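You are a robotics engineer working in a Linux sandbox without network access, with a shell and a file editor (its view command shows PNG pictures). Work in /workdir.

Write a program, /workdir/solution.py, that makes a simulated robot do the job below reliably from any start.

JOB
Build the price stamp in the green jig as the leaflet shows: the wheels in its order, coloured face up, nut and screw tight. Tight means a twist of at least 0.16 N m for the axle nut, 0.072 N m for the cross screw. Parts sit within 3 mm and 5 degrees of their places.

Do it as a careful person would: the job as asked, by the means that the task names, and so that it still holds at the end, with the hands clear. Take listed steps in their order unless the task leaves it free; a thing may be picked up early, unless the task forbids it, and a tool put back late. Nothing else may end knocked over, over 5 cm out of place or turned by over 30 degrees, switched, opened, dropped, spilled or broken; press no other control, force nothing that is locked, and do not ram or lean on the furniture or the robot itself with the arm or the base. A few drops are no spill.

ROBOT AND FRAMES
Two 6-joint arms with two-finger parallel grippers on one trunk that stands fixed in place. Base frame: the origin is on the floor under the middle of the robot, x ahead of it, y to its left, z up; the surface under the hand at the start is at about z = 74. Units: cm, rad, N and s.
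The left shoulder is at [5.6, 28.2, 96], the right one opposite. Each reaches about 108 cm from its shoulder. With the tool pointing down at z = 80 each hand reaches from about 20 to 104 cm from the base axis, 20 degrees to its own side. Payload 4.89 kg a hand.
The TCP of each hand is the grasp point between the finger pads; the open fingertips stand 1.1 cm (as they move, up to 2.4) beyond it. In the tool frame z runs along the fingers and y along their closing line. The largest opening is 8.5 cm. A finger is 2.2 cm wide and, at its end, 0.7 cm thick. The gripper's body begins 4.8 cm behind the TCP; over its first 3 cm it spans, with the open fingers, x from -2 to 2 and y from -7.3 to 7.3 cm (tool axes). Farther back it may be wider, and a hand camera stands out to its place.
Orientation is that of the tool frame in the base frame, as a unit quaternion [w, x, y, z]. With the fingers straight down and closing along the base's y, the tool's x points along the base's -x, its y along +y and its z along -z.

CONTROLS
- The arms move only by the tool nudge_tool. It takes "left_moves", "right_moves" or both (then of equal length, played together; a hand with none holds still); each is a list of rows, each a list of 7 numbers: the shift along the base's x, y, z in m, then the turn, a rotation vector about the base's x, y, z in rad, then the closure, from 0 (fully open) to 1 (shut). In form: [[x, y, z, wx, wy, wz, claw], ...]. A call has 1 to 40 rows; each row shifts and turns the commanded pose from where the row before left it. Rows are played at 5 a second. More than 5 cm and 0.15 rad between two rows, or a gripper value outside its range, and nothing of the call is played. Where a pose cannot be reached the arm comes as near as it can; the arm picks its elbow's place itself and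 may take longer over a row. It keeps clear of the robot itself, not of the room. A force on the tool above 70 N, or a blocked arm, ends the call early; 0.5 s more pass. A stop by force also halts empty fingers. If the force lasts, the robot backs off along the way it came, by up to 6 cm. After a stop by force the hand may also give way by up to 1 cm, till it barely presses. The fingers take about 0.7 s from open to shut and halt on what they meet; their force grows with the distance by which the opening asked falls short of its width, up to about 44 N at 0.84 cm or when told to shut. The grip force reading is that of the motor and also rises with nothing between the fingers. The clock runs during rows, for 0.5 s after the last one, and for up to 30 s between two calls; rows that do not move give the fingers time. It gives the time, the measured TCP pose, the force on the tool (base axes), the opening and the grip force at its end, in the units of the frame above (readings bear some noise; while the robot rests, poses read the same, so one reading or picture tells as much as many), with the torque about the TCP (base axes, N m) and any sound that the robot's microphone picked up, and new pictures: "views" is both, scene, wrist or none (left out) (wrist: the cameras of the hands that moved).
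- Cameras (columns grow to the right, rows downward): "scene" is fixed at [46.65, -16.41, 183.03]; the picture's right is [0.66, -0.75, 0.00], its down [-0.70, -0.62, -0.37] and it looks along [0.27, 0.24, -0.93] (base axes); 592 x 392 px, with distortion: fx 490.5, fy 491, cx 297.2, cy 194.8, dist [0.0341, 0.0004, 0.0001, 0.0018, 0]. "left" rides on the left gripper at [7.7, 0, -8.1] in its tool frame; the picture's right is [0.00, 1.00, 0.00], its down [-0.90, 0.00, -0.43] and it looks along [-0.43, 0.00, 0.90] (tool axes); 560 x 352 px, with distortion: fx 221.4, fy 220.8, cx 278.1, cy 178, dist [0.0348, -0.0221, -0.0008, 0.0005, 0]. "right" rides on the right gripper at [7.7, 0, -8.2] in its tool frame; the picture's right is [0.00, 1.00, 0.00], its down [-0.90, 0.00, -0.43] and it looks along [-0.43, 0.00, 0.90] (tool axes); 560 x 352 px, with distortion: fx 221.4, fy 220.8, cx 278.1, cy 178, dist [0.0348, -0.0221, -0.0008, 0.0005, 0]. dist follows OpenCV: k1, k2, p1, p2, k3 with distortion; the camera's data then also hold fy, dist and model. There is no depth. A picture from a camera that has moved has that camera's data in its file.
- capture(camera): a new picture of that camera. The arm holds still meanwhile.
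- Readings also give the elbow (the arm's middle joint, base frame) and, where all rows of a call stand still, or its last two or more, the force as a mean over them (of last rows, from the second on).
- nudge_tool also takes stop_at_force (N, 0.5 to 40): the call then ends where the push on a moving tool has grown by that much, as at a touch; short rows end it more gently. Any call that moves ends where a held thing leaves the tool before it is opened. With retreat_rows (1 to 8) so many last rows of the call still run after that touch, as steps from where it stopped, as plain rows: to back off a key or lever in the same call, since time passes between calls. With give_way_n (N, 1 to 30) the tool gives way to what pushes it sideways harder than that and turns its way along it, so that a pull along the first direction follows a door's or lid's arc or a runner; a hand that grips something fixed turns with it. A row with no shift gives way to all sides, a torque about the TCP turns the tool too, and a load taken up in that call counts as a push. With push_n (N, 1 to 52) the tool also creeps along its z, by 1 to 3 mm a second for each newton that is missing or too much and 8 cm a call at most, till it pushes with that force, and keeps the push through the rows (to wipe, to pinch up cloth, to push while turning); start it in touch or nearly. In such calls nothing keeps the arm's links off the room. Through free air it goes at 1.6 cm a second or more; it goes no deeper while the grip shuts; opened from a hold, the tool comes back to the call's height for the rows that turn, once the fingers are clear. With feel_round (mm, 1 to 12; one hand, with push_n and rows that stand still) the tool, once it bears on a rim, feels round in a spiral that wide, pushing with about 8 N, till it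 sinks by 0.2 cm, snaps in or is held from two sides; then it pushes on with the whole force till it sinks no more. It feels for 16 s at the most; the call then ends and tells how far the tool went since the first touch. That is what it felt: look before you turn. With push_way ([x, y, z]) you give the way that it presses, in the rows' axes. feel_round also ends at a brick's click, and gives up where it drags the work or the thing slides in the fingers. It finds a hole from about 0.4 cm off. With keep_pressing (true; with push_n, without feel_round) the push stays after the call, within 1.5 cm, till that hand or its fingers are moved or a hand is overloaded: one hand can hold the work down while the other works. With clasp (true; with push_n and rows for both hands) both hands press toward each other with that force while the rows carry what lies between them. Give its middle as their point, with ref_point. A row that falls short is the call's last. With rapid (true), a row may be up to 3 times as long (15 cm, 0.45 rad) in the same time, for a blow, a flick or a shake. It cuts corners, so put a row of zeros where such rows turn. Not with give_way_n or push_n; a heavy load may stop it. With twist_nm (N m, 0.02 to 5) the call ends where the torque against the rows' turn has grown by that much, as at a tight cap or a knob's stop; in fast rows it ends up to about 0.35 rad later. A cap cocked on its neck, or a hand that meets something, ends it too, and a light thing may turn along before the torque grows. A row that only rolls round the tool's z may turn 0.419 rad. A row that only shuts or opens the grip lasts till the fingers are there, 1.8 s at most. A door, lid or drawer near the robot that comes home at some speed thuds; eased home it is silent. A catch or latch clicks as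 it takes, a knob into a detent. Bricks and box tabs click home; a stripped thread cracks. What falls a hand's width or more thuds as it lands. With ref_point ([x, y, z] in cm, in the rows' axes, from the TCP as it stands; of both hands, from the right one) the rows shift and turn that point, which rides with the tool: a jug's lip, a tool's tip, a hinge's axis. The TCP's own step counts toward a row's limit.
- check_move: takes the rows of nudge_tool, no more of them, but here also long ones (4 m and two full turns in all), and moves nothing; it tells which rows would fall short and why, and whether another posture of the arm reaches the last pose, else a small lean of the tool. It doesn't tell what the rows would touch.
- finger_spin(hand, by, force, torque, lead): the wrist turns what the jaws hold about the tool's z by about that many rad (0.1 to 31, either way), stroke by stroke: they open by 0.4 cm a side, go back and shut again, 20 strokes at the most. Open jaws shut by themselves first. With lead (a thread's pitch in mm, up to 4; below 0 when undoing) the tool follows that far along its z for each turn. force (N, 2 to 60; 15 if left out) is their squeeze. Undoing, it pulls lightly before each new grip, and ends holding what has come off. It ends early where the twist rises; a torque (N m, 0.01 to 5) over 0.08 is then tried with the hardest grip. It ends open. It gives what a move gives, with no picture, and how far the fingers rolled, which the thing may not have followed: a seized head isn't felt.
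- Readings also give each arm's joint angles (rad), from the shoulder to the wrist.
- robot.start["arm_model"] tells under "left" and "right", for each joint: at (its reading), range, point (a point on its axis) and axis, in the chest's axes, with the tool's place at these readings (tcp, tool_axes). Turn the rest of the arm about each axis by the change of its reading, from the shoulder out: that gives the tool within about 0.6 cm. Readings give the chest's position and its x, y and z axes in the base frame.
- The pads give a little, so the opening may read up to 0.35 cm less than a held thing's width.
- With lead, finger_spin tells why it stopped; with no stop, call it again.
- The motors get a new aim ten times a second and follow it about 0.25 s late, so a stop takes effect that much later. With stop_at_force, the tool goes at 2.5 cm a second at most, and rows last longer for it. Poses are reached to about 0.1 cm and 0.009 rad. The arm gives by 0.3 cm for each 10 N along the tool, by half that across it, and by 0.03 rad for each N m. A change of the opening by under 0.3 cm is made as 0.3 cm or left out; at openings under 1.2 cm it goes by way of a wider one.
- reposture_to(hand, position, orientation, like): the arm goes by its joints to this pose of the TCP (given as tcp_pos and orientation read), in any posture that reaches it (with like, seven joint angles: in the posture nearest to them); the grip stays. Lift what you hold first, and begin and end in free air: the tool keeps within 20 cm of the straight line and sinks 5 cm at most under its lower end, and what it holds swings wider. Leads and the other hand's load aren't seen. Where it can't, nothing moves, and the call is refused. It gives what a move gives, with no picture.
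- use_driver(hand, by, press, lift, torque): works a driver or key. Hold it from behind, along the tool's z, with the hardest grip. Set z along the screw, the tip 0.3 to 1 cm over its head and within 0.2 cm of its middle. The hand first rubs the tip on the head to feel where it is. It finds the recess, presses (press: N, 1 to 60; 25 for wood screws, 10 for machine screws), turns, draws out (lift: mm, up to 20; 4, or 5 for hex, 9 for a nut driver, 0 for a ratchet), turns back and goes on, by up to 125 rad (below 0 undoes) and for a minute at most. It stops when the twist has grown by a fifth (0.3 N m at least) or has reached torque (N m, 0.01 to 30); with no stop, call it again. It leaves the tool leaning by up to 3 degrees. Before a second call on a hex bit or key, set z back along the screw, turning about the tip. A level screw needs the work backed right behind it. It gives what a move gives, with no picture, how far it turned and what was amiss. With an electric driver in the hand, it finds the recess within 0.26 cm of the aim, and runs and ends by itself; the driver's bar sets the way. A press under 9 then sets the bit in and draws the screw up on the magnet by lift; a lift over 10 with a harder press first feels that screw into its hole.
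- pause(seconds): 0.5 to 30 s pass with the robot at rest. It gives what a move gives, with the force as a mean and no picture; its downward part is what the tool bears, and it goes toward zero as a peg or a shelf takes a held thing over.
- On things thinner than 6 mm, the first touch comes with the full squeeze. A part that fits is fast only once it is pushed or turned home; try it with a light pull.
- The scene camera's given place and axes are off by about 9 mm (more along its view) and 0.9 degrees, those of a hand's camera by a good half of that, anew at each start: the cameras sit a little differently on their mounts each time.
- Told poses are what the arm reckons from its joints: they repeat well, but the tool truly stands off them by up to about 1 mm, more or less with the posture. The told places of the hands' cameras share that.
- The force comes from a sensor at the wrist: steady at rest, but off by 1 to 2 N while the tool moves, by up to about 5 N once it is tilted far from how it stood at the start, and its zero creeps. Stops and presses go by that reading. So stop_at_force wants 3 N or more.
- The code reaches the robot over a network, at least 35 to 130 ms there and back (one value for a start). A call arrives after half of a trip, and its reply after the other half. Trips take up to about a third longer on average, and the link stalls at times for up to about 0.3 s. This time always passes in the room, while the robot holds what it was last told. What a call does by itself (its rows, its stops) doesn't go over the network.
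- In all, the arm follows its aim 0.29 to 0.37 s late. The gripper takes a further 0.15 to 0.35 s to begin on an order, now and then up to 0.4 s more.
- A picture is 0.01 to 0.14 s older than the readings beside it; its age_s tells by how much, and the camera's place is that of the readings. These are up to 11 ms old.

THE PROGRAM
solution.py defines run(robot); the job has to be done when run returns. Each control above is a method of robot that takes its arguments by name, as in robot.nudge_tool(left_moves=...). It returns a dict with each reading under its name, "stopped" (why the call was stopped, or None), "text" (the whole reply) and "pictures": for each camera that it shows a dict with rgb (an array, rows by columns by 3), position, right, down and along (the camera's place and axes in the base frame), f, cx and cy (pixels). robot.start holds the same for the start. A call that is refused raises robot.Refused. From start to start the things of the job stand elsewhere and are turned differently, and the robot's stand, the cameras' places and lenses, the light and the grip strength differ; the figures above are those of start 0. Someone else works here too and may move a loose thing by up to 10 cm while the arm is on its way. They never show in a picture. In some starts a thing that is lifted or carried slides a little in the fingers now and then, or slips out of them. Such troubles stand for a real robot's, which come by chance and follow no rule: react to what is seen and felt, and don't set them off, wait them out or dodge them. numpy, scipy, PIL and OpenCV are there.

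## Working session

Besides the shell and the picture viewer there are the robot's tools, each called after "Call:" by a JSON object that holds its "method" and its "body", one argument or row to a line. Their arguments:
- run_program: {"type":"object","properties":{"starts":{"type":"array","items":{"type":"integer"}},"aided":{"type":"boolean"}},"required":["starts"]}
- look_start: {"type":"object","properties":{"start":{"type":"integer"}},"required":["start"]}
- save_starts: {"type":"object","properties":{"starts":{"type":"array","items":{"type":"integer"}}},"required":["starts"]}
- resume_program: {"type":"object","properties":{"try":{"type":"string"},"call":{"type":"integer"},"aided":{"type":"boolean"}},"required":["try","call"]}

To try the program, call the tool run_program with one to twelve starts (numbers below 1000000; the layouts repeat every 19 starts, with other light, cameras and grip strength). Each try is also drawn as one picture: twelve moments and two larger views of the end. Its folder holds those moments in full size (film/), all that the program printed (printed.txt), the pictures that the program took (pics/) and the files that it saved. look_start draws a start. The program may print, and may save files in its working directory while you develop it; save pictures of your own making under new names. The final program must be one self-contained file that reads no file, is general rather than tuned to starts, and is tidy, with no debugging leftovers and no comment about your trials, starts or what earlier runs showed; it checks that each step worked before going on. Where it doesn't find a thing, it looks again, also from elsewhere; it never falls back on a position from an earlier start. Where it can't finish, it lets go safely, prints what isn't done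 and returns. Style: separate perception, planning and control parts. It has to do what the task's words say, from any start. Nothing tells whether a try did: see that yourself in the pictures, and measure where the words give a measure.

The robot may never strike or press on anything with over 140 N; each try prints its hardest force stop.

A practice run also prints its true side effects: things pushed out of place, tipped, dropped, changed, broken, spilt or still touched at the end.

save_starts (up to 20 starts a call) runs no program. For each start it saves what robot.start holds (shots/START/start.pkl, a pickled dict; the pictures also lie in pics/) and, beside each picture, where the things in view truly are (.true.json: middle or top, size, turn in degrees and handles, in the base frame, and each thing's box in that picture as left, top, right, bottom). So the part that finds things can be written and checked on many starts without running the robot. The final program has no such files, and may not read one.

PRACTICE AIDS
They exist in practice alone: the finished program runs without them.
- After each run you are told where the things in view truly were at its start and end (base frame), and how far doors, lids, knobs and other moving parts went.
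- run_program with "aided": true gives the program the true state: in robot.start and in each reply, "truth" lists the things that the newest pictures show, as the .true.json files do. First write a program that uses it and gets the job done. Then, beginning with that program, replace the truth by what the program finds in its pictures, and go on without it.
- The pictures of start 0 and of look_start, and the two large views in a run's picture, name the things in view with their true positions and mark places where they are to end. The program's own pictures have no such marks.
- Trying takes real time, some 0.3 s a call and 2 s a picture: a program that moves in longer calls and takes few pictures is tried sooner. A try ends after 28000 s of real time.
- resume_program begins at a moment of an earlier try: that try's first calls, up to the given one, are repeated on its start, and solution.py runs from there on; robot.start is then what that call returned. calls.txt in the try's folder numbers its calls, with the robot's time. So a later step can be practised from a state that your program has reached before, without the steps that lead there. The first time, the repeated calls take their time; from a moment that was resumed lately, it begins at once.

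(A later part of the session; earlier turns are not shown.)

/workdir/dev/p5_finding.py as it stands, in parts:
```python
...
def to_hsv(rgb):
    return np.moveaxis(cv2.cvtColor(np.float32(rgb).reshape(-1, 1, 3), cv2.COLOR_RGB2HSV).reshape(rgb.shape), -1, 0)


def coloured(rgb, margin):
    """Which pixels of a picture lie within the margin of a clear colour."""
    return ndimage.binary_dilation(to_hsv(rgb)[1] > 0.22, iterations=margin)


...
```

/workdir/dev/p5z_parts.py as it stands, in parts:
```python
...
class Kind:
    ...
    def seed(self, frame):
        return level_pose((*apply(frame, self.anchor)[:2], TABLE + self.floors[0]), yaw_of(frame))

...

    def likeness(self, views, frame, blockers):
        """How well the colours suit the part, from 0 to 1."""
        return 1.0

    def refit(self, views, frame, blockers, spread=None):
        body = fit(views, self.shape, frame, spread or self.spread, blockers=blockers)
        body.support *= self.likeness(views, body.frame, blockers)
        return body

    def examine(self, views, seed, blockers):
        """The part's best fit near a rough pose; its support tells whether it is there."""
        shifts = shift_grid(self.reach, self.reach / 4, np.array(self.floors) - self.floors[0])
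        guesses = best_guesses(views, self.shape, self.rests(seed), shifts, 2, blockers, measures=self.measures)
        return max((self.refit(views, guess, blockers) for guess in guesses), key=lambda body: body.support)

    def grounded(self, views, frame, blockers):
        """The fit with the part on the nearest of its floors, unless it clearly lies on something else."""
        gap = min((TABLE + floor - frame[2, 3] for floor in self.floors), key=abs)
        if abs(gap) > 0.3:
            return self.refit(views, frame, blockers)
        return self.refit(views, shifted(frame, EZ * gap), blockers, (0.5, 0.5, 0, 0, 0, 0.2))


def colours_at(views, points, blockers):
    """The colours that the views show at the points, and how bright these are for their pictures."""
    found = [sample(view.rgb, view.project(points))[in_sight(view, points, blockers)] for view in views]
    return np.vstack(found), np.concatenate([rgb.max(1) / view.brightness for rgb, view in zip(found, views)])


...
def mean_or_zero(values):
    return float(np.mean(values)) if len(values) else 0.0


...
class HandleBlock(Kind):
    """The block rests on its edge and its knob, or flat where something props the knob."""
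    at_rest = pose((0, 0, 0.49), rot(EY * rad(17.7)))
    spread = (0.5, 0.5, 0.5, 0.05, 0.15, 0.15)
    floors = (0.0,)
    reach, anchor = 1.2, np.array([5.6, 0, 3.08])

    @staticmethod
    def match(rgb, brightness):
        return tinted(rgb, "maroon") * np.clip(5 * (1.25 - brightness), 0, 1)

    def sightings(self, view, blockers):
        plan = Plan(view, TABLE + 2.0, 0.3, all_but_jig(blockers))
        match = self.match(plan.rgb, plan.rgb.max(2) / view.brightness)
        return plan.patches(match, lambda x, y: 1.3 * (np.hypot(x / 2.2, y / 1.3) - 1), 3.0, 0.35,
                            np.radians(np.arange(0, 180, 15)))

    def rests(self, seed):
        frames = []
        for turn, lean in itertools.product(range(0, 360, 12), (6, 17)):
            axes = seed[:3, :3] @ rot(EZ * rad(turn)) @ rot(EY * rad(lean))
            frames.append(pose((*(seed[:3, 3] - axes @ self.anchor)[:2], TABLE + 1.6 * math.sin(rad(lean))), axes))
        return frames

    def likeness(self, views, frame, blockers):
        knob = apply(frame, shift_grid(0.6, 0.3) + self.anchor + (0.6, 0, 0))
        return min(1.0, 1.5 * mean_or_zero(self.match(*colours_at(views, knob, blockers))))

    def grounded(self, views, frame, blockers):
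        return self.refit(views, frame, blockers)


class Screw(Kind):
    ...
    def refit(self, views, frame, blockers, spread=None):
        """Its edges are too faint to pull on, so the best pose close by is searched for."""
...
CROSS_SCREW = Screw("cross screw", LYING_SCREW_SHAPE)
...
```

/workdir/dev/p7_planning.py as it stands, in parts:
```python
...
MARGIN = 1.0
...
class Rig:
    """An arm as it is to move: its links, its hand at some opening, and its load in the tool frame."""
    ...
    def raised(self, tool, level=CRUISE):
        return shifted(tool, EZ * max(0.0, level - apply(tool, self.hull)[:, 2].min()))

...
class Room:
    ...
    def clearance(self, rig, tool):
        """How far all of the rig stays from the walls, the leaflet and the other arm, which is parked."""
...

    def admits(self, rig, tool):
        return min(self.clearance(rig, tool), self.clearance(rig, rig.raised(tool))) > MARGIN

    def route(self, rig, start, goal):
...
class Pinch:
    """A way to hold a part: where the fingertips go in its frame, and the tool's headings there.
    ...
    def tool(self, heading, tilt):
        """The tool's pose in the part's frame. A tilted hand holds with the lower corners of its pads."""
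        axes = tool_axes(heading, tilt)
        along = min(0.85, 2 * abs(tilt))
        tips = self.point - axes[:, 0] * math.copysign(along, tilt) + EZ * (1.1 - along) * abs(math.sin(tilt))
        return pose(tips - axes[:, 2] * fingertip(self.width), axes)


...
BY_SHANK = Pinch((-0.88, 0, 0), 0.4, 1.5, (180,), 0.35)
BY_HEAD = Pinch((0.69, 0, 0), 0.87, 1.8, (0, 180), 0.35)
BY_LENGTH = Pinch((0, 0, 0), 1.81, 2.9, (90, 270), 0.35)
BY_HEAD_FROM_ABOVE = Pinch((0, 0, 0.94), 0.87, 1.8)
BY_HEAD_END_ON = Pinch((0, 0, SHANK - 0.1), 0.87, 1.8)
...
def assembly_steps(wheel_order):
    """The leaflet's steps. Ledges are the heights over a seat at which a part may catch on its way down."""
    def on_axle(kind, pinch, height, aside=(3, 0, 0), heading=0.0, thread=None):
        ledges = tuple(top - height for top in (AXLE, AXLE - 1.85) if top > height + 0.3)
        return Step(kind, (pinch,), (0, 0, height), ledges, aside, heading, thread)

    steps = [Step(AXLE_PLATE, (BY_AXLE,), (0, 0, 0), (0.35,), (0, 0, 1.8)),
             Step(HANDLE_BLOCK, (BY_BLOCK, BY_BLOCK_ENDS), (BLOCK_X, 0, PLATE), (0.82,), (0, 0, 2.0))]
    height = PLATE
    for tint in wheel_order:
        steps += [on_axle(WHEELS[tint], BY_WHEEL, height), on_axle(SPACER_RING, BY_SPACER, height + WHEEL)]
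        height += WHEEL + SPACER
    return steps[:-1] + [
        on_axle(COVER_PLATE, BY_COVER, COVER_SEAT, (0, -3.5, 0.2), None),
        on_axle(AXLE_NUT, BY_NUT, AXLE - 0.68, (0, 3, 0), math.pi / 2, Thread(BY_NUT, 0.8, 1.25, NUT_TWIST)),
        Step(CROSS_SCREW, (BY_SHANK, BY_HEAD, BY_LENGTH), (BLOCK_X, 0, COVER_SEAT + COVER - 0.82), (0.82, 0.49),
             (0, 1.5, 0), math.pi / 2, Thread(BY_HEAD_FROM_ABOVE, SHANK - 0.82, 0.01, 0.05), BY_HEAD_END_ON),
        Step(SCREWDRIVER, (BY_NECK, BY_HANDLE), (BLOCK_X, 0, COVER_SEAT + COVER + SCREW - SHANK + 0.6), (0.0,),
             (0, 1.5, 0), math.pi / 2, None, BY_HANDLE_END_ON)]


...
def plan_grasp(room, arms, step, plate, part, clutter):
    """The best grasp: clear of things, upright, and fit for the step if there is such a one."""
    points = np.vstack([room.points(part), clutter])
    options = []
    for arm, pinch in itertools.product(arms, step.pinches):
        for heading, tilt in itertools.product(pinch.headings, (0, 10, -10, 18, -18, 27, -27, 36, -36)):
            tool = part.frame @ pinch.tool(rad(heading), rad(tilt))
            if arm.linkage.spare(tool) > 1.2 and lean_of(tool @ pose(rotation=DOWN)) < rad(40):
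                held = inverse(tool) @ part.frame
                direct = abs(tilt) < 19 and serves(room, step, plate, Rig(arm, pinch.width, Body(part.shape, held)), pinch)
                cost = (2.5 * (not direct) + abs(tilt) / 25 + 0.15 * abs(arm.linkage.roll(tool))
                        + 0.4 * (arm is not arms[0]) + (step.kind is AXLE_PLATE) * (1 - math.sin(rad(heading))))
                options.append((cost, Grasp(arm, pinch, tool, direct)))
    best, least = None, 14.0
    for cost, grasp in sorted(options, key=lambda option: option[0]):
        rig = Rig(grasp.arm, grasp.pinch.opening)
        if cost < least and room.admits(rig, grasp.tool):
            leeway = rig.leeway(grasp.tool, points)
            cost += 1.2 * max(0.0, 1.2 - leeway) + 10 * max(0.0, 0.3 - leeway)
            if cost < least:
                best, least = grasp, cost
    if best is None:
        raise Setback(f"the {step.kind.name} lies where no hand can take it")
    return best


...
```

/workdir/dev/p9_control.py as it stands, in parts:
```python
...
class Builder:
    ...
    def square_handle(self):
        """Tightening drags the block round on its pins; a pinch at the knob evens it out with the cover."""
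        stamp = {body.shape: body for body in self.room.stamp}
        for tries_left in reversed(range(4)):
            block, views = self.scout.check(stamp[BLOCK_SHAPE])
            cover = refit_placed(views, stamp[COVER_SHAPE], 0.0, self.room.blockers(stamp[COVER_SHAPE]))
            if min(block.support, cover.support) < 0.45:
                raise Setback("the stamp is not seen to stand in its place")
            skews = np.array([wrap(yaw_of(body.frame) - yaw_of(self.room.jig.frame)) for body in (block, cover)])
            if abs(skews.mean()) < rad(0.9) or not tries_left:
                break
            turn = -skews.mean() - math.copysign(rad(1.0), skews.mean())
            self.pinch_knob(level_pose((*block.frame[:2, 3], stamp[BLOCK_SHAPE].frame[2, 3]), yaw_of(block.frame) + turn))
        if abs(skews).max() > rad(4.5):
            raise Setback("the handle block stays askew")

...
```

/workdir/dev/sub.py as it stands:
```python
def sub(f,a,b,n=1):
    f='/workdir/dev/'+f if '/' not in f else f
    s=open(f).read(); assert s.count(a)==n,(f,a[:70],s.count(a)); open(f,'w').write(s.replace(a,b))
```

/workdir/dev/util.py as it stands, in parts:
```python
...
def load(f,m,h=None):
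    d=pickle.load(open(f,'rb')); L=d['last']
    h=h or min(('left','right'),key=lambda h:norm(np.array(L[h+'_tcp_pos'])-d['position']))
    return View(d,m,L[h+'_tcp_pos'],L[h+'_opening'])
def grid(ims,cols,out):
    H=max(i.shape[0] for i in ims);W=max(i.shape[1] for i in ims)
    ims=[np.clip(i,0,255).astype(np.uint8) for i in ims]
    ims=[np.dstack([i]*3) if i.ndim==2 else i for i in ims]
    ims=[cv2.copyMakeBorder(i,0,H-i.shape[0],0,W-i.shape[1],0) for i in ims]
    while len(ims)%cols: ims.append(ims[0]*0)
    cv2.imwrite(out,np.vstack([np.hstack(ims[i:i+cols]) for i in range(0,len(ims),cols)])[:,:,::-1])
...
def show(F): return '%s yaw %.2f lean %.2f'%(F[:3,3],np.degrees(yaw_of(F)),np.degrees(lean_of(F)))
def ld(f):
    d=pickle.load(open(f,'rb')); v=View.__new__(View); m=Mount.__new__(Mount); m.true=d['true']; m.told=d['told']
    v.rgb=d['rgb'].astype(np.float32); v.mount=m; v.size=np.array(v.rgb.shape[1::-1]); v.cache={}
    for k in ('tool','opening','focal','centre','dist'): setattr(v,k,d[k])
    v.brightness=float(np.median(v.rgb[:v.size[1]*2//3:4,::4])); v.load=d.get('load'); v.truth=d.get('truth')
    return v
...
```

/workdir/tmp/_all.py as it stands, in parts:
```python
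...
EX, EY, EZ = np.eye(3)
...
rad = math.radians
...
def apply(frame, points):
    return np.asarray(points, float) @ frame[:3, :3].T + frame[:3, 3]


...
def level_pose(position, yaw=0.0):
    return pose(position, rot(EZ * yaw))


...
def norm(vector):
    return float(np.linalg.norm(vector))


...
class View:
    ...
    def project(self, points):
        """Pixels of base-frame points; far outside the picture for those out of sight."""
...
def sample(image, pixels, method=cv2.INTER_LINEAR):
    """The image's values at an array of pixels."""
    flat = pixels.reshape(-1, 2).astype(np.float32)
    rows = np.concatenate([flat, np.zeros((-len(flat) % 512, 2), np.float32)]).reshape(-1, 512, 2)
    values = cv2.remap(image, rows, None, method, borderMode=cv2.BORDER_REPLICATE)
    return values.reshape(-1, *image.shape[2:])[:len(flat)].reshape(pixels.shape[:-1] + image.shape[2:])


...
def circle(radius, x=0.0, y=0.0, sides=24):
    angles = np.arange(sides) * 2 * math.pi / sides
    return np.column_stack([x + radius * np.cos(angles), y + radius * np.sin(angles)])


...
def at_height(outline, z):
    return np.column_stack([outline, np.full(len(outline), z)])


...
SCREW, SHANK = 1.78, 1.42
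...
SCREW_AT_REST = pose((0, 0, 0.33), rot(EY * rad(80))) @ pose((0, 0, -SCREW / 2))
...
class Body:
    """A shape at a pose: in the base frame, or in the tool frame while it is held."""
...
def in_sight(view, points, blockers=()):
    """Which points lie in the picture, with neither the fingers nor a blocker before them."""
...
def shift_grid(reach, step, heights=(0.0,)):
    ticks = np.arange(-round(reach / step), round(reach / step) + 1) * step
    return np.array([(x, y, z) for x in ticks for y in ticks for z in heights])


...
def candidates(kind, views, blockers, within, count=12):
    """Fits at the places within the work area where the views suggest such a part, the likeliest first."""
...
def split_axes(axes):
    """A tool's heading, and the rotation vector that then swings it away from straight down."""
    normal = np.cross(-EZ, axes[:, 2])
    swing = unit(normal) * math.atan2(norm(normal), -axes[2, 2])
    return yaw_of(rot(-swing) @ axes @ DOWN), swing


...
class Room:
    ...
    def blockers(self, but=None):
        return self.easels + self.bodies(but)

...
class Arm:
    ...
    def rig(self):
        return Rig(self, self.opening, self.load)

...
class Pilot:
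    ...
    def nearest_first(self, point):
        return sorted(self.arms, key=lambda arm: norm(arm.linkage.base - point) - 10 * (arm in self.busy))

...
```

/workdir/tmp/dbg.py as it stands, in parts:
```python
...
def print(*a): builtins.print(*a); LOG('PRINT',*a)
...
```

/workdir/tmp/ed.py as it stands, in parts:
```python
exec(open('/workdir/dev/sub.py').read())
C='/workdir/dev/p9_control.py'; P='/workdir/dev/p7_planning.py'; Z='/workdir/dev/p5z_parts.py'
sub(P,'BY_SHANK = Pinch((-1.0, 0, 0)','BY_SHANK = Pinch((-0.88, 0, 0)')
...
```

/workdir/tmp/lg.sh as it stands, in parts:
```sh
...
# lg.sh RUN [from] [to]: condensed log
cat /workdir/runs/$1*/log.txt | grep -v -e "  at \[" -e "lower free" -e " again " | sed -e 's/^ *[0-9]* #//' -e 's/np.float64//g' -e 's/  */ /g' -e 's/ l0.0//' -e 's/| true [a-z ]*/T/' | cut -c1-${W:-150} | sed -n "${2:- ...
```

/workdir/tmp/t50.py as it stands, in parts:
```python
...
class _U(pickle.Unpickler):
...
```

View /workdir/tmp/a.png

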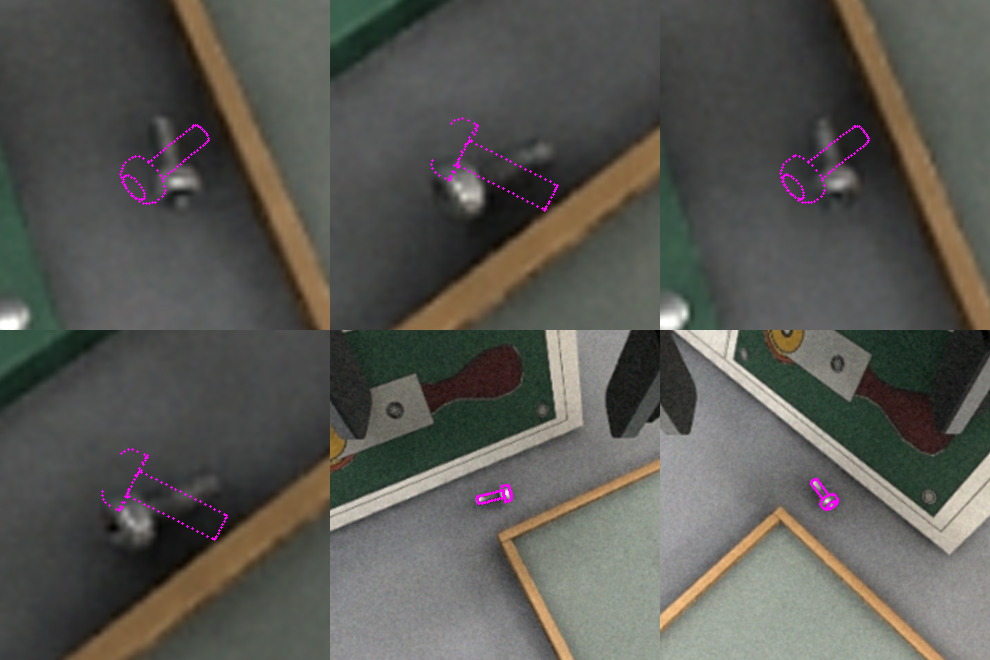

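```bash
cd /workdir; export OMP_NUM_THREADS=1 OPENBLAS_NUM_THREADS=1; cat > tmp/t53.py <<'E'
exec(open('/workdir/dev/util.py').read())
import re
rows=[]
for run in sorted(glob.glob('/workdir/runs/02[1-9]*')+glob.glob('/workdir/runs/03*')):
    if not os.path.exists(run+'/log.txt'): continue
    got=[]
    for l in open(run+'/log.txt'):
        m=re.search(r'seen cross screw \[(.*?)\] y(\S+) l\S+ s(\S+) \[(\d+), (\d+)\] \| true ([a-z ]+) \[(.*?)\]',l)
        if m:
            p=np.array(m.group(1).split(),float); t=np.array(m.group(7).split(','),float)
            ok=m.group(6)=='cross screw' and norm((p-t)[:2])<0.5
            if any(norm(p-q)<0.5 for q in got): continue
            got.append(p)
            rows.append((run,int(m.group(4)),int(m.group(5)),p,float(m.group(2)),float(m.group(3)),ok))
pickle.dump(rows,open('/workdir/tmp/screws.pkl','wb'))
print(len(rows),sum(r[-1] for r in rows))
for tag in (True,False): print(tag,sorted(r[5] for r in rows if r[-1]==tag))
sel=sorted([r for r in rows if not r[-1]],key=lambda r:-r[5])[:9]+sorted([r for r in rows if r[-1]],key=lambda r:r[5])[:6]
ims=[]
for run,a,b,p,y,s,ok in sel:
    print(os.path.basename(run),p,s,ok)
    for n in (a,b):
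        v=ld(f'{run}/w{n:04d}.pkl'); c=v.project(p+(0,0,.3)); k=170/56
        im=cv2.warpAffine(v.rgb*1.3,np.array([[k,0,85-k*c[0]],[0,k,85-k*c[1]]]),(170,170),flags=cv2.INTER_CUBIC)
        ims.append(im[::-1,::-1])
grid(ims,6,'/workdir/tmp/a.png')
E
python3 tmp/t53.py
```

```text
66 47
True [0.25, 0.45, 0.47, 0.49, 0.53, 0.57, 0.6, 0.61, 0.62, 0.64, 0.65, 0.65, 0.67, 0.67, 0.68, 0.68, 0.68, 0.69, 0.69, 0.69, 0.7, 0.71, 0.71, 0.72, 0.72, 0.73, 0.73, 0.73, 0.73, 0.73, 0.74, 0.74, 0.75, 0.77, 0.77, 0.77, 0.78, 0.78, 0.78, 0.78, 0.79, 0.79, 0.79, 0.8, 0.8, 0.8, 0.81]
False [0.02, 0.07, 0.12, 0.12, 0.15, 0.22, 0.26, 0.34, 0.36, 0.37, 0.38, 0.39, 0.4, 0.42, 0.42, 0.43, 0.43, 0.51, 0.6]
022_start2 [ 93.14 -16.07  74.5 ] 0.6 False
031_start57 [86.29 34.49 74.5 ] 0.51 False
028_start41 [ 75.37 -19.94  74.5 ] 0.43 False
029_start51 [ 67.04 -13.13  74.5 ] 0.43 False
031_start57 [86.44 28.73 74.5 ] 0.42 False
031_start57 [86.33 22.86 74.5 ] 0.42 False
028_start41 [ 75.89 -19.87  74.5 ] 0.4 False
031_start57 [ 84.52 -18.83  74.5 ] 0.39 False
031_start57 [ 71.89 -51.51  74.5 ] 0.38 False
031_start57 [78.67 -8.45 74.  ] 0.25 True
022_start2 [52.97  9.71 74.  ] 0.45 True
029_start51 [ 65.52 -12.65  74.5 ] 0.47 True
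022_start2 [52.52  9.07 74.  ] 0.49 True
029_start51 [ 66.12 -12.61  74.5 ] 0.53 True
022_start2 [55.93  8.44 74.  ] 0.57 True
```

View /workdir/tmp/a.png

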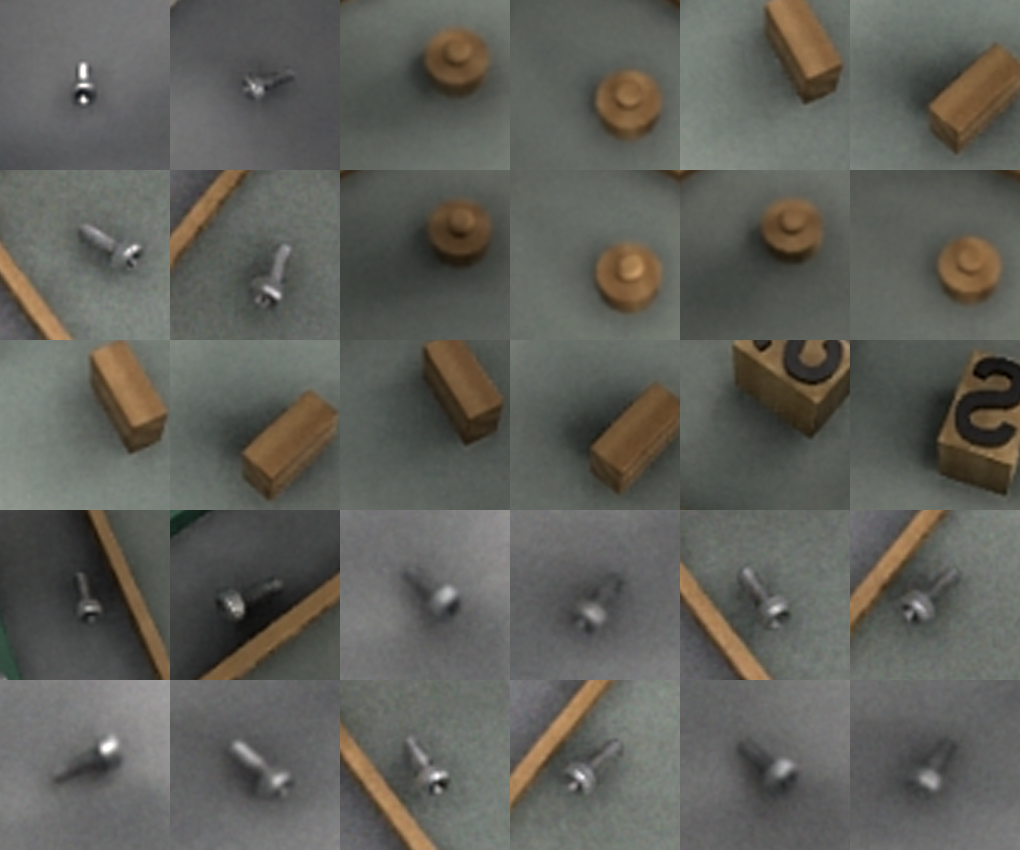

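```bash
cd /workdir; export OMP_NUM_THREADS=1 OPENBLAS_NUM_THREADS=1; grep -n "def coloured" -A6 dev/p5_finding.py; cat > tmp/t54.py <<'E'
exec(open('/workdir/dev/util.py').read())
rows=pickle.load(open('/workdir/tmp/screws.pkl','rb'))
def feats(view,frame,blockers=()):
    ringp=circle(1.0)*(1.45,1.0)
    around=apply(frame,at_height(ringp,0.33))
    along = apply(frame @ SCREW_AT_REST, np.outer(np.linspace(0.2, SCREW - 0.1, 9), EZ))
    rgb=sample(view.rgb,view.project(around)); ok=(to_hsv(rgb)[1]<0.22)&in_sight(view,around,blockers)
    if ok.sum()<=8: return np.zeros(5)
    L=np.log(rgb.max(1)+10); A=np.column_stack([np.ones(len(L)),ringp])[ok]
    old=np.mean(abs(np.log(rgb.max(1)[ok]/np.median(rgb.max(1)[ok])))<0.22)
    co=np.linalg.lstsq(A,L[ok],rcond=None)[0]; res=abs(A@co-L[ok])
    g=np.log(view.rgb.mean(2)+10); px=view.focal[0]/norm(view.eye-frame[:3,3])
    dog=cv2.GaussianBlur(g,(0,0),0.08*px)-cv2.GaussianBlur(g,(0,0),0.22*px)
    dog=dog*~coloured(cv2.GaussianBlur(view.rgb,(0,0),0.8),1)
    head=apply(frame,shift_grid(0.36,0.06)+(0.65,0,0.6))
    h=sample(dog,view.project(head))
    return np.array([old,np.mean(res<0.15),np.mean(res<0.2),h.max(),np.abs(sample(dog,view.project(around))[ok]).mean()])
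out=[]
for run,a,b,p,y,s,ok in rows:
    vs=[ld(f'{run}/w{n:04d}.pkl') for n in (a,b)]
    f=np.array([feats(v,level_pose(p,rad(y))) for v in vs])
    out.append((ok,f[:,3].mean(),os.path.basename(run),p,s,f))
np.set_printoptions(precision=2)
for o in sorted(out,key=lambda o:o[:2]):
    if not o[0] or o[1]<0.13 or o[5][:,:2].min()<0.9: print(o[0],o[2],o[3],o[4],o[5].T.ravel())
E
python3 tmp/t54.py
```

```text
15:def coloured(rgb, margin):
16-    """Which pixels of a picture lie within the margin of a clear colour."""
17-    return ndimage.binary_dilation(to_hsv(rgb)[1] > 0.22, iterations=margin)
18-
19-
20-def hue_miss(hue, tint):
21-    return np.abs((hue - TINTS[tint][0] + 180) % 360 - 180)
False 028_start41 [ 75.89 -19.87  74.5 ] 0.4 [ 0.89  1.    1.    1.    1.    1.    0.02 -0.    0.01  0.01]
False 028_start41 [52.32  4.13 74.  ] 0.02 [1.   1.   1.   1.   1.   1.   0.01 0.01 0.   0.  ]
False 022_start2 [52.85  9.83 74.5 ] 0.07 [1.   1.   1.   1.   1.   1.   0.01 0.02 0.01 0.  ]
False 028_start41 [ 70.19 -51.8   74.5 ] 0.15 [0.68 0.79 0.89 0.89 0.95 0.95 0.02 0.01 0.01 0.01]
False 022_start2 [52.41 10.28 73.48] 0.36 [0.92 0.92 0.88 1.   0.92 1.   0.02 0.02 0.02 0.01]
False 031_start57 [86.44 28.73 74.5 ] 0.42 [0.95 0.95 0.95 1.   0.95 1.   0.03 0.02 0.01 0.  ]
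False 028_start41 [ 77.62 -47.53  74.  ] 0.26 [0.79 0.88 1.   0.94 1.   1.   0.02 0.02 0.01 0.01]
False 028_start41 [ 75.37 -19.94  74.5 ] 0.43 [0.89 1.   0.94 1.   1.   1.   0.03 0.02 0.01 0.01]
False 031_start57 [86.29 34.49 74.5 ] 0.51 [1.   1.   1.   1.   1.   1.   0.04 0.01 0.01 0.01]
False 031_start57 [ 71.89 -51.51  74.5 ] 0.38 [1.   0.88 1.   0.82 1.   0.94 0.01 0.04 0.02 0.02]
False 031_start57 [86.33 22.86 74.5 ] 0.42 [1.   1.   1.   1.   1.   1.   0.04 0.02 0.01 0.01]
False 028_start41 [ 69.15 -51.36  74.5 ] 0.37 [0.88 1.   1.   1.   1.   1.   0.02 0.04 0.01 0.01]
False 031_start57 [ 84.52 -18.83  74.5 ] 0.39 [0.89 1.   0.94 1.   0.94 1.   0.05 0.01 0.01 0.01]
False 028_start41 [ 79.3  -52.16  74.5 ] 0.22 [1.   1.   1.   1.   1.   1.   0.04 0.07 0.01 0.02]
False 028_start41 [ 70.25 -51.93  74.  ] 0.12 [0.67 0.82 0.94 0.88 1.   0.88 0.05 0.13 0.01 0.04]
False 031_start57 [ 80.02 -51.67  74.5 ] 0.12 [0.68 0.8  0.95 0.75 0.95 0.8  0.05 0.16 0.01 0.03]
False 022_start2 [52.3   9.67 74.5 ] 0.34 [0.75 1.   0.79 1.   0.92 1.   0.01 0.33 0.02 0.01]
False 029_start51 [ 67.04 -13.13  74.5 ] 0.43 [0.92 0.88 0.92 0.92 0.92 0.92 0.21 0.19 0.03 0.03]
False 022_start2 [ 93.14 -16.07  74.5 ] 0.6 [1.   1.   1.   1.   1.   1.   0.45 0.07 0.01 0.01]
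True 022_start2 [55.93  8.44 74.  ] 0.57 [0.88 1.   1.   1.   1.   1.   0.34 0.33 0.01 0.01]
True 029_start51 [ 65.52 -12.65  74.5 ] 0.47 [0.88 0.83 0.96 0.88 1.   0.96 0.37 0.33 0.02 0.01]
True 031_start40 [ 93.01 -16.62  74.  ] 0.67 [0.88 1.   1.   1.   1.   1.   0.33 0.39 0.02 0.01]
True 029_start51 [ 66.12 -12.61  74.5 ] 0.53 [0.88 0.86 0.92 0.95 1.   1.   0.39 0.34 0.01 0.01]
True 031_start54 [ 67.33 -21.73  74.5 ] 0.73 [0.92 0.88 1.   0.96 1.   1.   0.44 0.35 0.01 0.01]
True 031_start52 [62.87 -0.66 74.  ] 0.6 [0.96 0.88 1.   1.   1.   1.   0.38 0.48 0.01 0.01]
True 031_start52 [ 63.21 -40.15  74.5 ] 0.7 [0.88 1.   1.   1.   1.   1.   0.5  0.37 0.01 0.01]
True 029_start49 [54.85 12.47 74.  ] 0.68 [0.79 1.   1.   1.   1.   1.   0.38 0.52 0.01 0.01]
True 030_start49 [54.83 12.54 74.  ] 0.69 [0.83 1.   1.   1.   1.   1.   0.42 0.53 0.01 0.01]
True 031_start57 [78.67 -8.45 74.  ] 0.25 [0.67 0.74 0.96 0.95 1.   0.95 0.45 0.58 0.01 0.02]
```

```bash
cd /workdir; export OMP_NUM_THREADS=1 OPENBLAS_NUM_THREADS=1; cp dev/p5z_parts.py tmp/p5z_old.py; python3 - <<'E'
s=open('/workdir/dev/p5z_parts.py').read()
a=s.index('''    def likeness(self, views, frame, blockers):
        """Bare steel'''); b=s.index('''    def refit(self, views, frame, blockers, spread=None):
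        """Its edges''')
s=s[:a]+'''    @staticmethod
    def glint(view, frame):
        """How much the brightest speck on the head stands out."""
        rgb = sample(view.rgb, view.project(apply(frame, shift_grid(1.2, 0.06) + (0.65, 0, 0.6)))).reshape(41, 41, 3)
        fine, coarse = (cv2.GaussianBlur(np.log(rgb.mean(2) + 10), (0, 0), blur) for blur in (1.1, 3.7))
        return np.where(coloured(cv2.GaussianBlur(rgb, (0, 0), 1.3), 2), 0, fine - coarse)[14:27, 14:27].max()

    def likeness(self, views, frame, blockers):
        """Bare steel with a glint on its head, and nothing but evenly shaded ground or wood close round it."""
        oval = circle(1.0) * (1.45, 1.0)
        around = apply(frame, at_height(oval, 0.33))
        along = apply(frame @ SCREW_AT_REST, np.outer(np.linspace(0.2, SCREW - 0.1, 9), EZ))
        shares = []
        for view in views:
            rgb, (steel, body) = sample(view.rgb, view.project(around)), colours_at([view], along, blockers)
            ground = in_sight(view, around, blockers) & (to_hsv(rgb)[1] < 0.22)
            if ground.sum() > 8 and len(body):
                shade, slope = np.log(rgb[ground].max(1) + 10), at_height(oval[ground], 1)
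                plain = np.mean(abs(slope @ np.linalg.lstsq(slope, shade, rcond=None)[0] - shade) < 0.18)
                bare = np.mean((to_hsv(steel)[1] < 0.2) & (steel.max(1) > 0.3 * np.exp(np.median(shade))))
                shares.append(plain ** 3 * bare * min(1.0, self.glint(view, frame) / 0.25))
        return min(1.0, 1.15 * mean_or_zero(shares))

'''+s[b:]
open('/workdir/dev/p5z_parts.py','w').write(s)
E
cat > tmp/t55.py <<'E'
exec(open('/workdir/dev/util.py').read())
rows=pickle.load(open('/workdir/tmp/screws.pkl','rb'))
K=CROSS_SCREW; res={True:[],False:[]}
for run,a,b,p,y,s,ok in rows:
    vs=[ld(f'{run}/w{n:04d}.pkl') for n in (a,b)]
    r=K.grounded(vs,K.examine(vs,K.seed(level_pose(p,rad(y))),[]).frame,[])
    res[ok].append(round(float(r.support),2))
    if (not ok and r.support>.25) or (ok and r.support<.6): print(os.path.basename(run),ok,p,y,s,show(r.frame),'%.2f'%r.support,[round(float(K.glint(v,r.frame)),2) for v in vs])
for k in res: print(k,sorted(res[k]))
E
python3 tmp/t55.py
```

```text
022_start2 False [ 93.14 -16.07  74.5 ] 156.7 0.6 [ 93.78 -16.22  74.  ] yaw 158.02 lean 0.00 0.80 [0.5, 0.35]
022_start2 False [52.3   9.67 74.5 ] -110.1 0.34 [52.9  9.6 74. ] yaw 169.01 lean 0.00 0.74 [0.32, 0.36]
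022_start2 False [52.41 10.28 73.48] 82.8 0.36 [52.9   9.64 74.  ] yaw 158.02 lean 0.00 0.68 [0.36, 0.36]
029_start51 False [ 67.04 -13.13  74.5 ] -63.0 0.43 [ 67.23 -13.81  74.  ] yaw -154.01 lean 0.00 0.74 [0.36, 0.44]
True [0.6, 0.61, 0.64, 0.64, 0.65, 0.66, 0.66, 0.66, 0.67, 0.69, 0.69, 0.7, 0.71, 0.71, 0.71, 0.71, 0.72, 0.72, 0.72, 0.72, 0.73, 0.73, 0.74, 0.74, 0.74, 0.74, 0.74, 0.75, 0.76, 0.76, 0.76, 0.77, 0.77, 0.78, 0.78, 0.78, 0.78, 0.79, 0.79, 0.8, 0.81, 0.81, 0.81, 0.81, 0.81, 0.82, 0.86]
False [0.0, 0.03, 0.03, 0.04, 0.05, 0.05, 0.06, 0.06, 0.06, 0.07, 0.08, 0.09, 0.12, 0.13, 0.15, 0.68, 0.74, 0.74, 0.8]
```

```bash
cd /workdir; export OMP_NUM_THREADS=1 OPENBLAS_NUM_THREADS=1; cat > tmp/t56.py <<'E'
exec(open('/workdir/tmp/t50.py').read().split('out=')[0])
for run in sys.argv[1:]:
    txt=open(run+'/log.txt').read()
    m=re.search(r'#(\d+) STEP cross screw',txt)
    if not m: continue
    b=_U(open(run+'/ck%04d.pkl'%int(m.group(1)),'rb')).load(); rest=txt[m.end():]
    ns=re.search(r'survey .*?\[(.*?)\]',rest).group(1).split(',')
    old=re.search(r'leads cross screw 12 (.*)',rest).group(1); old=re.findall(r'\(?(0\.\d+)\)',old)
    t=np.array(re.search(r'true cross screw \[(.*?)\]',rest).group(1).split(','),float)
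    vs=[ld(run+'/w%04d.pkl'%int(n)) for n in ns]
    c=candidates(CROSS_SCREW,vs,b.room.blockers(),b.room.holds)
    print(os.path.basename(run),'old',old[:3],'new',[('T' if norm((x.middle-t)[:2])<1 else '')+'%.2f'%x.support for x in c[:4]],flush=True)
E
(python3 tmp/t56.py runs/028* runs/029_start4[1368] > tmp/o1 2>&1 &  python3 tmp/t56.py runs/029_start49 runs/029_start5* runs/031* > tmp/o2 2>&1; wait); cat tmp/o1 tmp/o2
```

```text
028_start39 old ['0.77', '0.23', '0.22'] new ['T0.80', '0.20', '0.17', '0.16']
028_start41 old ['0.88', '0.3', '0.29'] new ['T0.88', '0.23', '0.20', '0.18']
028_start42 old ['0.83', '0.3', '0.29'] new ['T0.60', '0.23', '0.17', '0.17']
028_start44 old ['0.69', '0.33', '0.26'] new ['T0.69', '0.33', '0.24', '0.13']
028_start45 old ['0.85', '0.26', '0.19'] new ['T0.85', '0.16', '0.16', '0.12']
029_start41 old ['0.84', '0.32', '0.25'] new ['T0.87', '0.27', '0.19', '0.13']
029_start43 old ['0.8', '0.32', '0.27'] new ['T0.80', '0.30', '0.16', '0.09']
029_start46 old ['0.83', '0.45', '0.37'] new ['T0.83', '0.28', '0.07', '0.07']
029_start48 old ['0.88', '0.27', '0.24'] new ['T0.88', '0.18', '0.17', '0.17']
029_start49 old ['0.89', '0.28', '0.22'] new ['T0.90', '0.23', '0.13', '0.10']
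029_start50 old ['0.89', '0.26', '0.2'] new ['T0.89', '0.29', '0.27', '0.23']
029_start51 old ['0.66', '0.31', '0.28'] new ['T0.72', '0.27', '0.25', '0.15']
031_start40 old ['0.79', '0.35', '0.24'] new ['T0.78', '0.17', '0.12', '0.12']
031_start47 old ['0.81', '0.36', '0.34'] new ['T0.81', '0.14', '0.12', '0.09']
031_start52 old ['0.6', '0.47', '0.45'] new ['T0.60', '0.14', '0.14', '0.14']
031_start53 old ['0.87', '0.61', '0.43'] new ['T0.87', '0.27', '0.19', '0.18']
031_start54 old ['0.7', '0.52', '0.39'] new ['T0.82', '0.28', '0.14', '0.13']
031_start55 old ['0.7', '0.36', '0.33'] new ['T0.70', '0.16', '0.09', '0.07']
031_start56 old ['0.74', '0.35', '0.28'] new ['T0.73', '0.23', '0.22', '0.13']
031_start57 old ['0.43', '0.43', '0.33'] new ['T0.73', '0.20', '0.17', '0.16']
```

```bash
cd /workdir; export OMP_NUM_THREADS=1 OPENBLAS_NUM_THREADS=1; python3 - <<'E'
exec(open('/workdir/dev/sub.py').read())
P='p7_planning.py'
sub(P,'''    def admits(self, rig, tool):
        return min(self.clearance(rig, tool), self.clearance(rig, rig.raised(tool))) > MARGIN
''','''    def admits(self, rig, tool, margin=MARGIN):
        return self.clearance(rig, tool) > margin and self.clearance(rig, rig.raised(tool)) > MARGIN
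''')
sub(P,'''        if cost < least and room.admits(rig, grasp.tool):
            leeway = rig.leeway(grasp.tool, points)
            cost += 1.2 * max(0.0, 1.2 - leeway) + 10 * max(0.0, 0.3 - leeway)
''','''        if cost < least and room.admits(rig, grasp.tool, 0.25):
            leeway = rig.leeway(grasp.tool, points)
            cost += (1.2 * max(0.0, 1.2 - leeway) + 10 * max(0.0, 0.3 - leeway)
                     + 4 * max(0.0, MARGIN - room.clearance(rig, grasp.tool)))
''')
E
cat > tmp/t57.py <<'E'
exec(open('/workdir/tmp/t50.py').read().split('out=')[0])
run='/workdir/runs/031_start47'
b=_U(open(run+'/ck0620.pkl','rb')).load()
st=b.steps[0]; none=np.zeros((0,3))
def go(st,p,y):
    part=Body(st.kind.shape,level_pose((*p,74),rad(y))@st.kind.at_rest)
    try:
        g=plan_grasp(b.room,b.pilot.nearest_first(part.middle),st,b.plate,part,none)
        h,s=split_axes(g.tool[:3,:3])
        return '%s w%.1f h%.0f t%.0f %s c%.2f'%(g.arm.hand[0],g.pinch.width,np.degrees(h),np.degrees(norm(s)),'D' if g.direct else 'S',b.room.clearance(Rig(g.arm,g.pinch.opening),g.tool))
    except Setback as e: return '--'
print(go(st,(87.35,-15.2),-105))
for x in (88.2,87.8,87.3,86.5):
    print(x,[go(st,(x,-15.2),y) for y in (-90,-60,-30,0,90,135,180)])
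E
python3 tmp/t57.py
```

```text
r w1.8 h-15 t0 S c0.29
88.2 ['--', '--', 'r w0.4 h150 t36 S c0.39', 'l w0.4 h180 t36 S c0.94', '--', '--', 'r w0.9 h-0 t0 S c0.58']
87.8 ['r w1.8 h0 t0 S c0.35', 'r w0.4 h120 t36 S c0.47', 'r w0.4 h150 t36 S c0.74', 'l w0.4 h180 t27 S c1.01', 'r w1.8 h-0 t0 S c0.35', 'r w0.9 h135 t36 S c0.38', 'r w0.9 h-0 t0 S c0.93']
87.3 ['r w0.4 h90 t0 D c0.25', 'r w0.4 h120 t0 D c0.40', 'r w0.4 h150 t18 S c0.83', 'l w0.4 h180 t27 S c1.45', 'r w0.4 h-90 t0 D c0.25', 'r w0.9 h-45 t0 S c0.48', 'r w0.9 h-0 t0 S c1.36']
86.5 ['r w0.4 h90 t0 D c0.95', 'r w0.4 h120 t0 D c1.10', 'r w0.4 h150 t10 S c0.95', 'r w0.9 h0 t0 S c0.86', 'r w0.4 h-90 t0 D c0.95', 'r w0.9 h-45 t0 S c1.18', 'r w0.4 h-0 t0 D c0.68']
```

```bash
cd /workdir; python3 - <<'E'
exec(open('/workdir/dev/sub.py').read())
sub('p7_planning.py','''BY_LENGTH = Pinch((0, 0, 0), 1.81, 2.9, (90, 270), 0.35)
''','''BY_LENGTH = [Pinch((0, aside, 0), 1.81, 2.9, (90, 270), 0.35) for aside in (0, 0.55, -0.55)]
''')
sub('p7_planning.py','(BY_SHANK, BY_HEAD, BY_LENGTH)','(BY_SHANK, BY_HEAD, *BY_LENGTH)')
sub('p9_control.py','''            if abs(skews.mean()) < rad(0.9) or not tries_left:
                break
            turn = -skews.mean() - math.copysign(rad(1.0), skews.mean())
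''','''            skew = np.average(skews, weights=(4, 3))
            if abs(skew) < rad(0.9) or not tries_left:
                break
            turn = -skew - math.copysign(rad(1.0), skew)
''')
E
for s in 52 53 54 55 56 40; do echo == $s; cat runs/031_start$s/log.txt | sed -n '/STEP cross/,/shut left/p' | grep -v -e survey -e leads| sed -e 's/^ *[0-9]* #//' -e 's/np.float64//g' -e 's/  */ /g' -e 's/| true.*//' | cut -c1-110; done
```

```text
== 52
570 STEP cross screw 
602 seen cross screw [ 63.21 -40.15 74.5 ] y57.0 l0.0 s0.70 [599, 602] 
602 grasp right [ 63.59 -39.57 76.92] h57 t0 w 0.87 STAGE leeway 0.69 514 0.1s
611 again [ 0. -0.05 -0. ] s0.62
612 lower touch [ 63.56 -39.59 76.84] over last -0.08 op 1.81
612 at [ 63.56 -39.59 76.84] h57 t0
613 shut right 0.88 gf 22.2
614 lay at [62.52 0.04 76.36] h120 t0 0.6s
617 lower touch [62.6 0.1 76.35] over last -0.01 op 0.88
627 seen cross screw [62.87 -0.66 74. ] y124.0 l0.0 s0.60 [624, 627] 
627 grasp right [63.36 -1.39 76.41] h-56 t0 w 0.4 direct leeway 6.13 0 0.0s
636 again [ 0.02 0.12 -0. ] s0.43
637 lower touch [63.35 -1.47 76.36] over last -0.05 op 1.55
637 at [63.35 -1.47 76.36] h-56 t0
638 shut right 0.41 gf 18.9
641 held 641 [ 0.12 0.07 -0. ] [-0. 0. -0.] s0.58
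649 at [60.89 -6.41 90.36] h0 t35
650 shut left 0.88 gf 22.6
== 53
569 STEP cross screw 
599 seen cross screw [67.71 0.29 74. ] y124.0 l0.0 s0.74 [596, 599] 
599 grasp left [67.28 0.93 76.57] h-56 t10 w 0.87 STAGE leeway 0.39 4144 2.0s
608 again [0.01 0. 0. ] s0.62
609 lower touch [67.27 1. 76.55] over last -0.02 op 1.8
609 at [67.27 1. 76.55] h-56 t10
610 shut left 0.93 gf 22.0
== 54
612 STEP cross screw 
644 seen cross screw [ 67.33 -21.73 74.5 ] y-109.0 l0.0 s0.73 [641, 644] 
644 grasp right [ 67.62 -20.9 76.91] h71 t0 w 0.4 direct leeway 0.56 740 0.1s
653 again [ 0. -0.01 -0. ] s0.90
654 lower touch [ 67.66 -20.94 76.92] over last 0.01 op 1.47
654 at [ 67.66 -20.94 76.92] h70 t0
655 shut right 0.4 gf 39.9
656 STOP nudge_tool stopped in row 4 (right hand): the held thing left the tool; the commanded pose is now the
656 PRINT cross screw: it slipped out of the fingers; trying again
669 seen cross screw [ 67.32 -21.81 74.5 ] y-112.0 l0.0 s0.71 [666, 669] 
669 grasp right [ 67.65 -20.99 76.91] h68 t0 w 0.4 direct leeway 0.63 735 0.0s
675 again [ 0.01 0.02 -0. ] s0.78
676 lower touch [ 67.68 -20.99 76.91] over last 0.00 op 1.47
676 at [ 67.68 -20.99 76.91] h68 t0
677 shut right 0.36 gf 39.5
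680 held 680 [ 0.06 -0.01 -0. ] [0. 0. 0.] s0.77
688 at [55.95 -1.11 90.17] h-0 t35
689 shut left 0.88 gf 44.6
== 55
654 STEP cross screw 
686 seen cross screw [ 77.04 -49.09 74. ] y161.0 l0.0 s0.69 [683, 686] 
686 grasp right [ 77.87 -49.38 76.41] h-19 t0 w 0.4 direct leeway 0.67 732 0.1s
692 again [0.08 0.08 0. ] s0.64
693 lower touch [ 77.83 -49.38 76.46] over last 0.05 op 1.54
693 at [ 77.83 -49.38 76.46] h-19 t0
694 shut right 0.38 gf 38.8
697 held 697 [ 0.09 0.03 -0. ] [ 0. -0. 0.] s0.56
702 at [50.77 -6.41 90.12] h0 t35
703 shut left 0.9 gf 43.1
== 56
548 STEP cross screw 
580 seen cross screw [ 84.9 -40.9 74. ] y-90.0 l0.0 s0.62 [577, 580] 
580 grasp right [ 84.9 -40.02 76.41] h90 t0 w 0.4 direct leeway 2.62 379 0.1s
589 again [ 0.1 -0.14 -0. ] s0.71
590 lower touch [ 84.85 -40.02 76.45] over last 0.04 op 1.48
590 at [ 84.85 -40.02 76.45] h90 t0
591 shut right 0.32 gf 25.6
592 STOP nudge_tool stopped in row 4 (right hand): the held thing left the tool; the commanded pose is now the
592 PRINT cross screw: it slipped out of the fingers; trying again
605 seen cross screw [ 84.84 -41.08 74. ] y-94.0 l0.0 s0.65 [602, 605] 
605 grasp right [ 84.91 -40.2 76.41] h86 t0 w 0.4 direct leeway 2.79 398 0.0s
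614 again [ 0.09 0.06 -0. ] s0.55
615 lower touch [ 84.84 -40.27 76.45] over last 0.04 op 1.48
615 at [ 84.84 -40.27 76.45] h86 t0
616 shut right 0.4 gf 27.1
619 held 619 [ 0.28 0.04 -0. ] [0. 0. 0.] s0.62
624 at [55.92 -1.3 90.45] h0 t35
625 shut left 0.88 gf 30.6
== 40
727 STEP cross screw 
759 seen cross screw [ 93.01 -16.62 74. ] y172.0 l0.0 s0.67 [757, 759] 
759 grasp right [ 92.99 -16.77 76.63] h82 t18 w 1.81 STAGE leeway 9.00 0 0.1s
765 again [0.01 0.09 0. ] s0.70
766 lower touch [ 92.99 -16.81 76.63] over last -0.00 op 2.92
766 at [ 92.99 -16.81 76.63] h82 t18
767 shut right 0.4 gf 24.5
768 PRINT cross screw: the fingers did not shut on the part as planned; trying again
775 seen cross screw [ 93.77 -16.36 74. ] y176.0 l0.0 s0.74 [773, 775] 
775 grasp right [ 93.76 -16.51 76.63] h86 t18 w 1.81 STAGE leeway 9.00 0 0.0s
784 again [-0.01 0.11 0. ] s0.66
785 lower touch [ 93.78 -16.49 76.61] over last -0.02 op 2.92
785 at [ 93.78 -16.49 76.61] h86 t18
786 shut right 1.84 gf 27.7
787 lay at [54.72 7.46 76.71] h30 t18 0.6s
790 lower touch [54.78 7.54 76.67] over last -0.04 op 1.84
800 seen cross screw [54.77 7.47 74. ] y109.0 l0.0 s0.65 [797, 800] 
800 grasp right [55.06 6.64 76.41] h-71 t0 w 0.4 direct leeway 5.86 0 0.0s
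806 again [0. 0.01 0. ] s0.39
807 lower touch [55.05 6.67 76.45] over last 0.04 op 1.52
807 at [55.05 6.67 76.45] h-71 t0
808 shut right 0.4 gf 23.6
811 held 811 [0.19 0.04 0. ] [0. 0. 0.] s0.61
819 at [51.09 3.63 90.33] h-0 t35
820 shut left 0.88 gf 28.0
```

```bash
cd /workdir; cat tmp/e13.py; grep -h "V[0-9]" runs/030_start49/log.txt | cut -c1-170 | head -40
```

```text
def _tr(arm,tag):
    arm.look(); T={t['name']:t for t in _S['truth']}; t=T.get('cross screw',{})
    loc=apply(inverse(arm.tool),t['centre']) if t else None
    LOG('   ',tag,arm.opening,'z%.2f'%arm.tool[2,3],arm.reading('wrist_force'),loc,t.get('tilt'))
def _asm(self):
    step=self.steps[0]; R=self.right
    part,views=self.scout.find(CROSS_SCREW)
    cl=clutter_points(views,self.scout.survey_views,part.middle,[*self.room.easels,part])
    step.pinches=(BY_SHANK,BY_LENGTH); g=plan_grasp(self.room,[R],Step(CROSS_SCREW,(BY_LENGTH,),step.seat,step.ledges,step.aside,step.heading,step.thread,step.end_on),self.plate,part,cl)
    self.pick(CROSS_SCREW,part,g); lead=self.lay_down(CROSS_SCREW,R)
    for i in range(18):
        V=i%3
        part,views=self.scout.find(CROSS_SCREW,lead); lead=part
        pinch=Pinch((-0.8 if V==2 else -1.0,0,0),0.4,1.5,(180,),0.35)
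        tool=part.frame@pinch.tool(math.pi,0); above=shifted(tool,EZ*3)
        self.pilot.travel(R,Rig(R,1.5).raised(above)); R.grip(1.5); self.pilot.travel(R,above); R.settle(above)
        R.lower(tool[2,3]-0.35,[tool[2,3]]); f=R.reading('wrist_force')
        if V==1: R.play([[0,0,0.06,0,0,0],[0]*6])
        R.grip(0); _tr(R,'V%d shut %s'%(V,f))
        R.play([[0,0,0.3,0,0,0],[0]*6]); _tr(R,'up .3')
        R.lift(1.7,0.5); _tr(R,'up 2')
        if R.opening>0.2: R.lower(tool[2,3]-0.35,[tool[2,3]])
        R.grip(1.5); R.lift(2.0)
Builder.assemble=_asm
  1449 #660     V0 shut [0.4 0.9 0.4] 0.41 z76.55 [0.2 0.1 2.8] [0.95 0.02 2.25] 79
  1491 #682     V1 shut [0.  0.5 0.8] 0.41 z76.51 [0.1 0.5 0.2] [ 1.03 -0.03  2.11] 80
  1538 #707     V2 shut [0.1 0.7 0.4] 0.36 z76.43 [ 0.2  0.6 -0.1] [0.81 0.02 2.03] 80
  1585 #732     V0 shut [0.1 0.7 1.1] 0.41 z76.41 [0.2 0.6 0.2] [ 1.   -0.06  2.01] 80
  1632 #758     V1 shut [0.1 0.9 0.7] 0.36 z76.43 [ 0.2  1.2 -0.2] [1.04 0.02 2.03] 80
  1680 #783     V2 shut [-0.2  0.6  0.4] 0.41 z76.41 [-0.2  1.   0.2] [ 0.84 -0.    2.01] 80
  1728 #808     V0 shut [-0.2  1.   0.7] 0.41 z76.43 [-0.2  0.9  0.4] [ 0.91 -0.08  2.13] 80
  1775 #833     V1 shut [-0.2  0.9  1.1] 0.41 z76.52 [-0.1  1.   0.7] [ 0.98 -0.03  2.13] 81
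  1821 #858     V2 shut [0.4 1.  0.1] 0.36 z76.43 [ 0.1  1.  -0.1] [ 0.81 -0.04  2.03] 79
  1868 #883     V0 shut [-0.4  0.8  0.9] 0.41 z76.41 [-0.2  0.8  0.3] [ 1.01 -0.05  2.01] 80
  1916 #909     V1 shut [-0.4  0.8  0.9] 0.41 z76.51 [ 0.   0.7 -0.3] [ 1.03 -0.04  2.1 ] 80
  1963 #934     V2 shut [-0.4  0.9  0.6] 0.41 z76.43 [-0.1  1.2 -0.1] [0.83 0.05 2.03] 80
  2007 #956     V0 shut [0.1 0.2 0.6] 0.41 z76.44 [0.1 0.3 0.2] [ 0.96 -0.05  2.04] 79
  2055 #982     V1 shut [0.2 0.  0.7] 0.41 z76.54 [0.9 0.2 2.5] [0.95 0.   2.23] 80
  2098 #1006     V2 shut [0.2 0.2 0.5] 0.36 z76.42 [0.3 0.5 0.2] [0.79 0.05 1.92] 93
  2145 #1031     V0 shut [-0.2  0.6  1.3] 0.41 z76.43 [-0.2  0.4  0.7] [ 0.92 -0.03  2.03] 80
  2193 #1057     V1 shut [0.1 0.6 1. ] 0.27 z76.69 [-0.1 -0.6  3.8] [ 0.97 -0.01  2.39] 80
  2238 #1081     V2 shut [0.4 0.6 1. ] 0.41 z76.42 [0.2 0.4 0.7] [ 0.78 -0.08  2.02] 80
```

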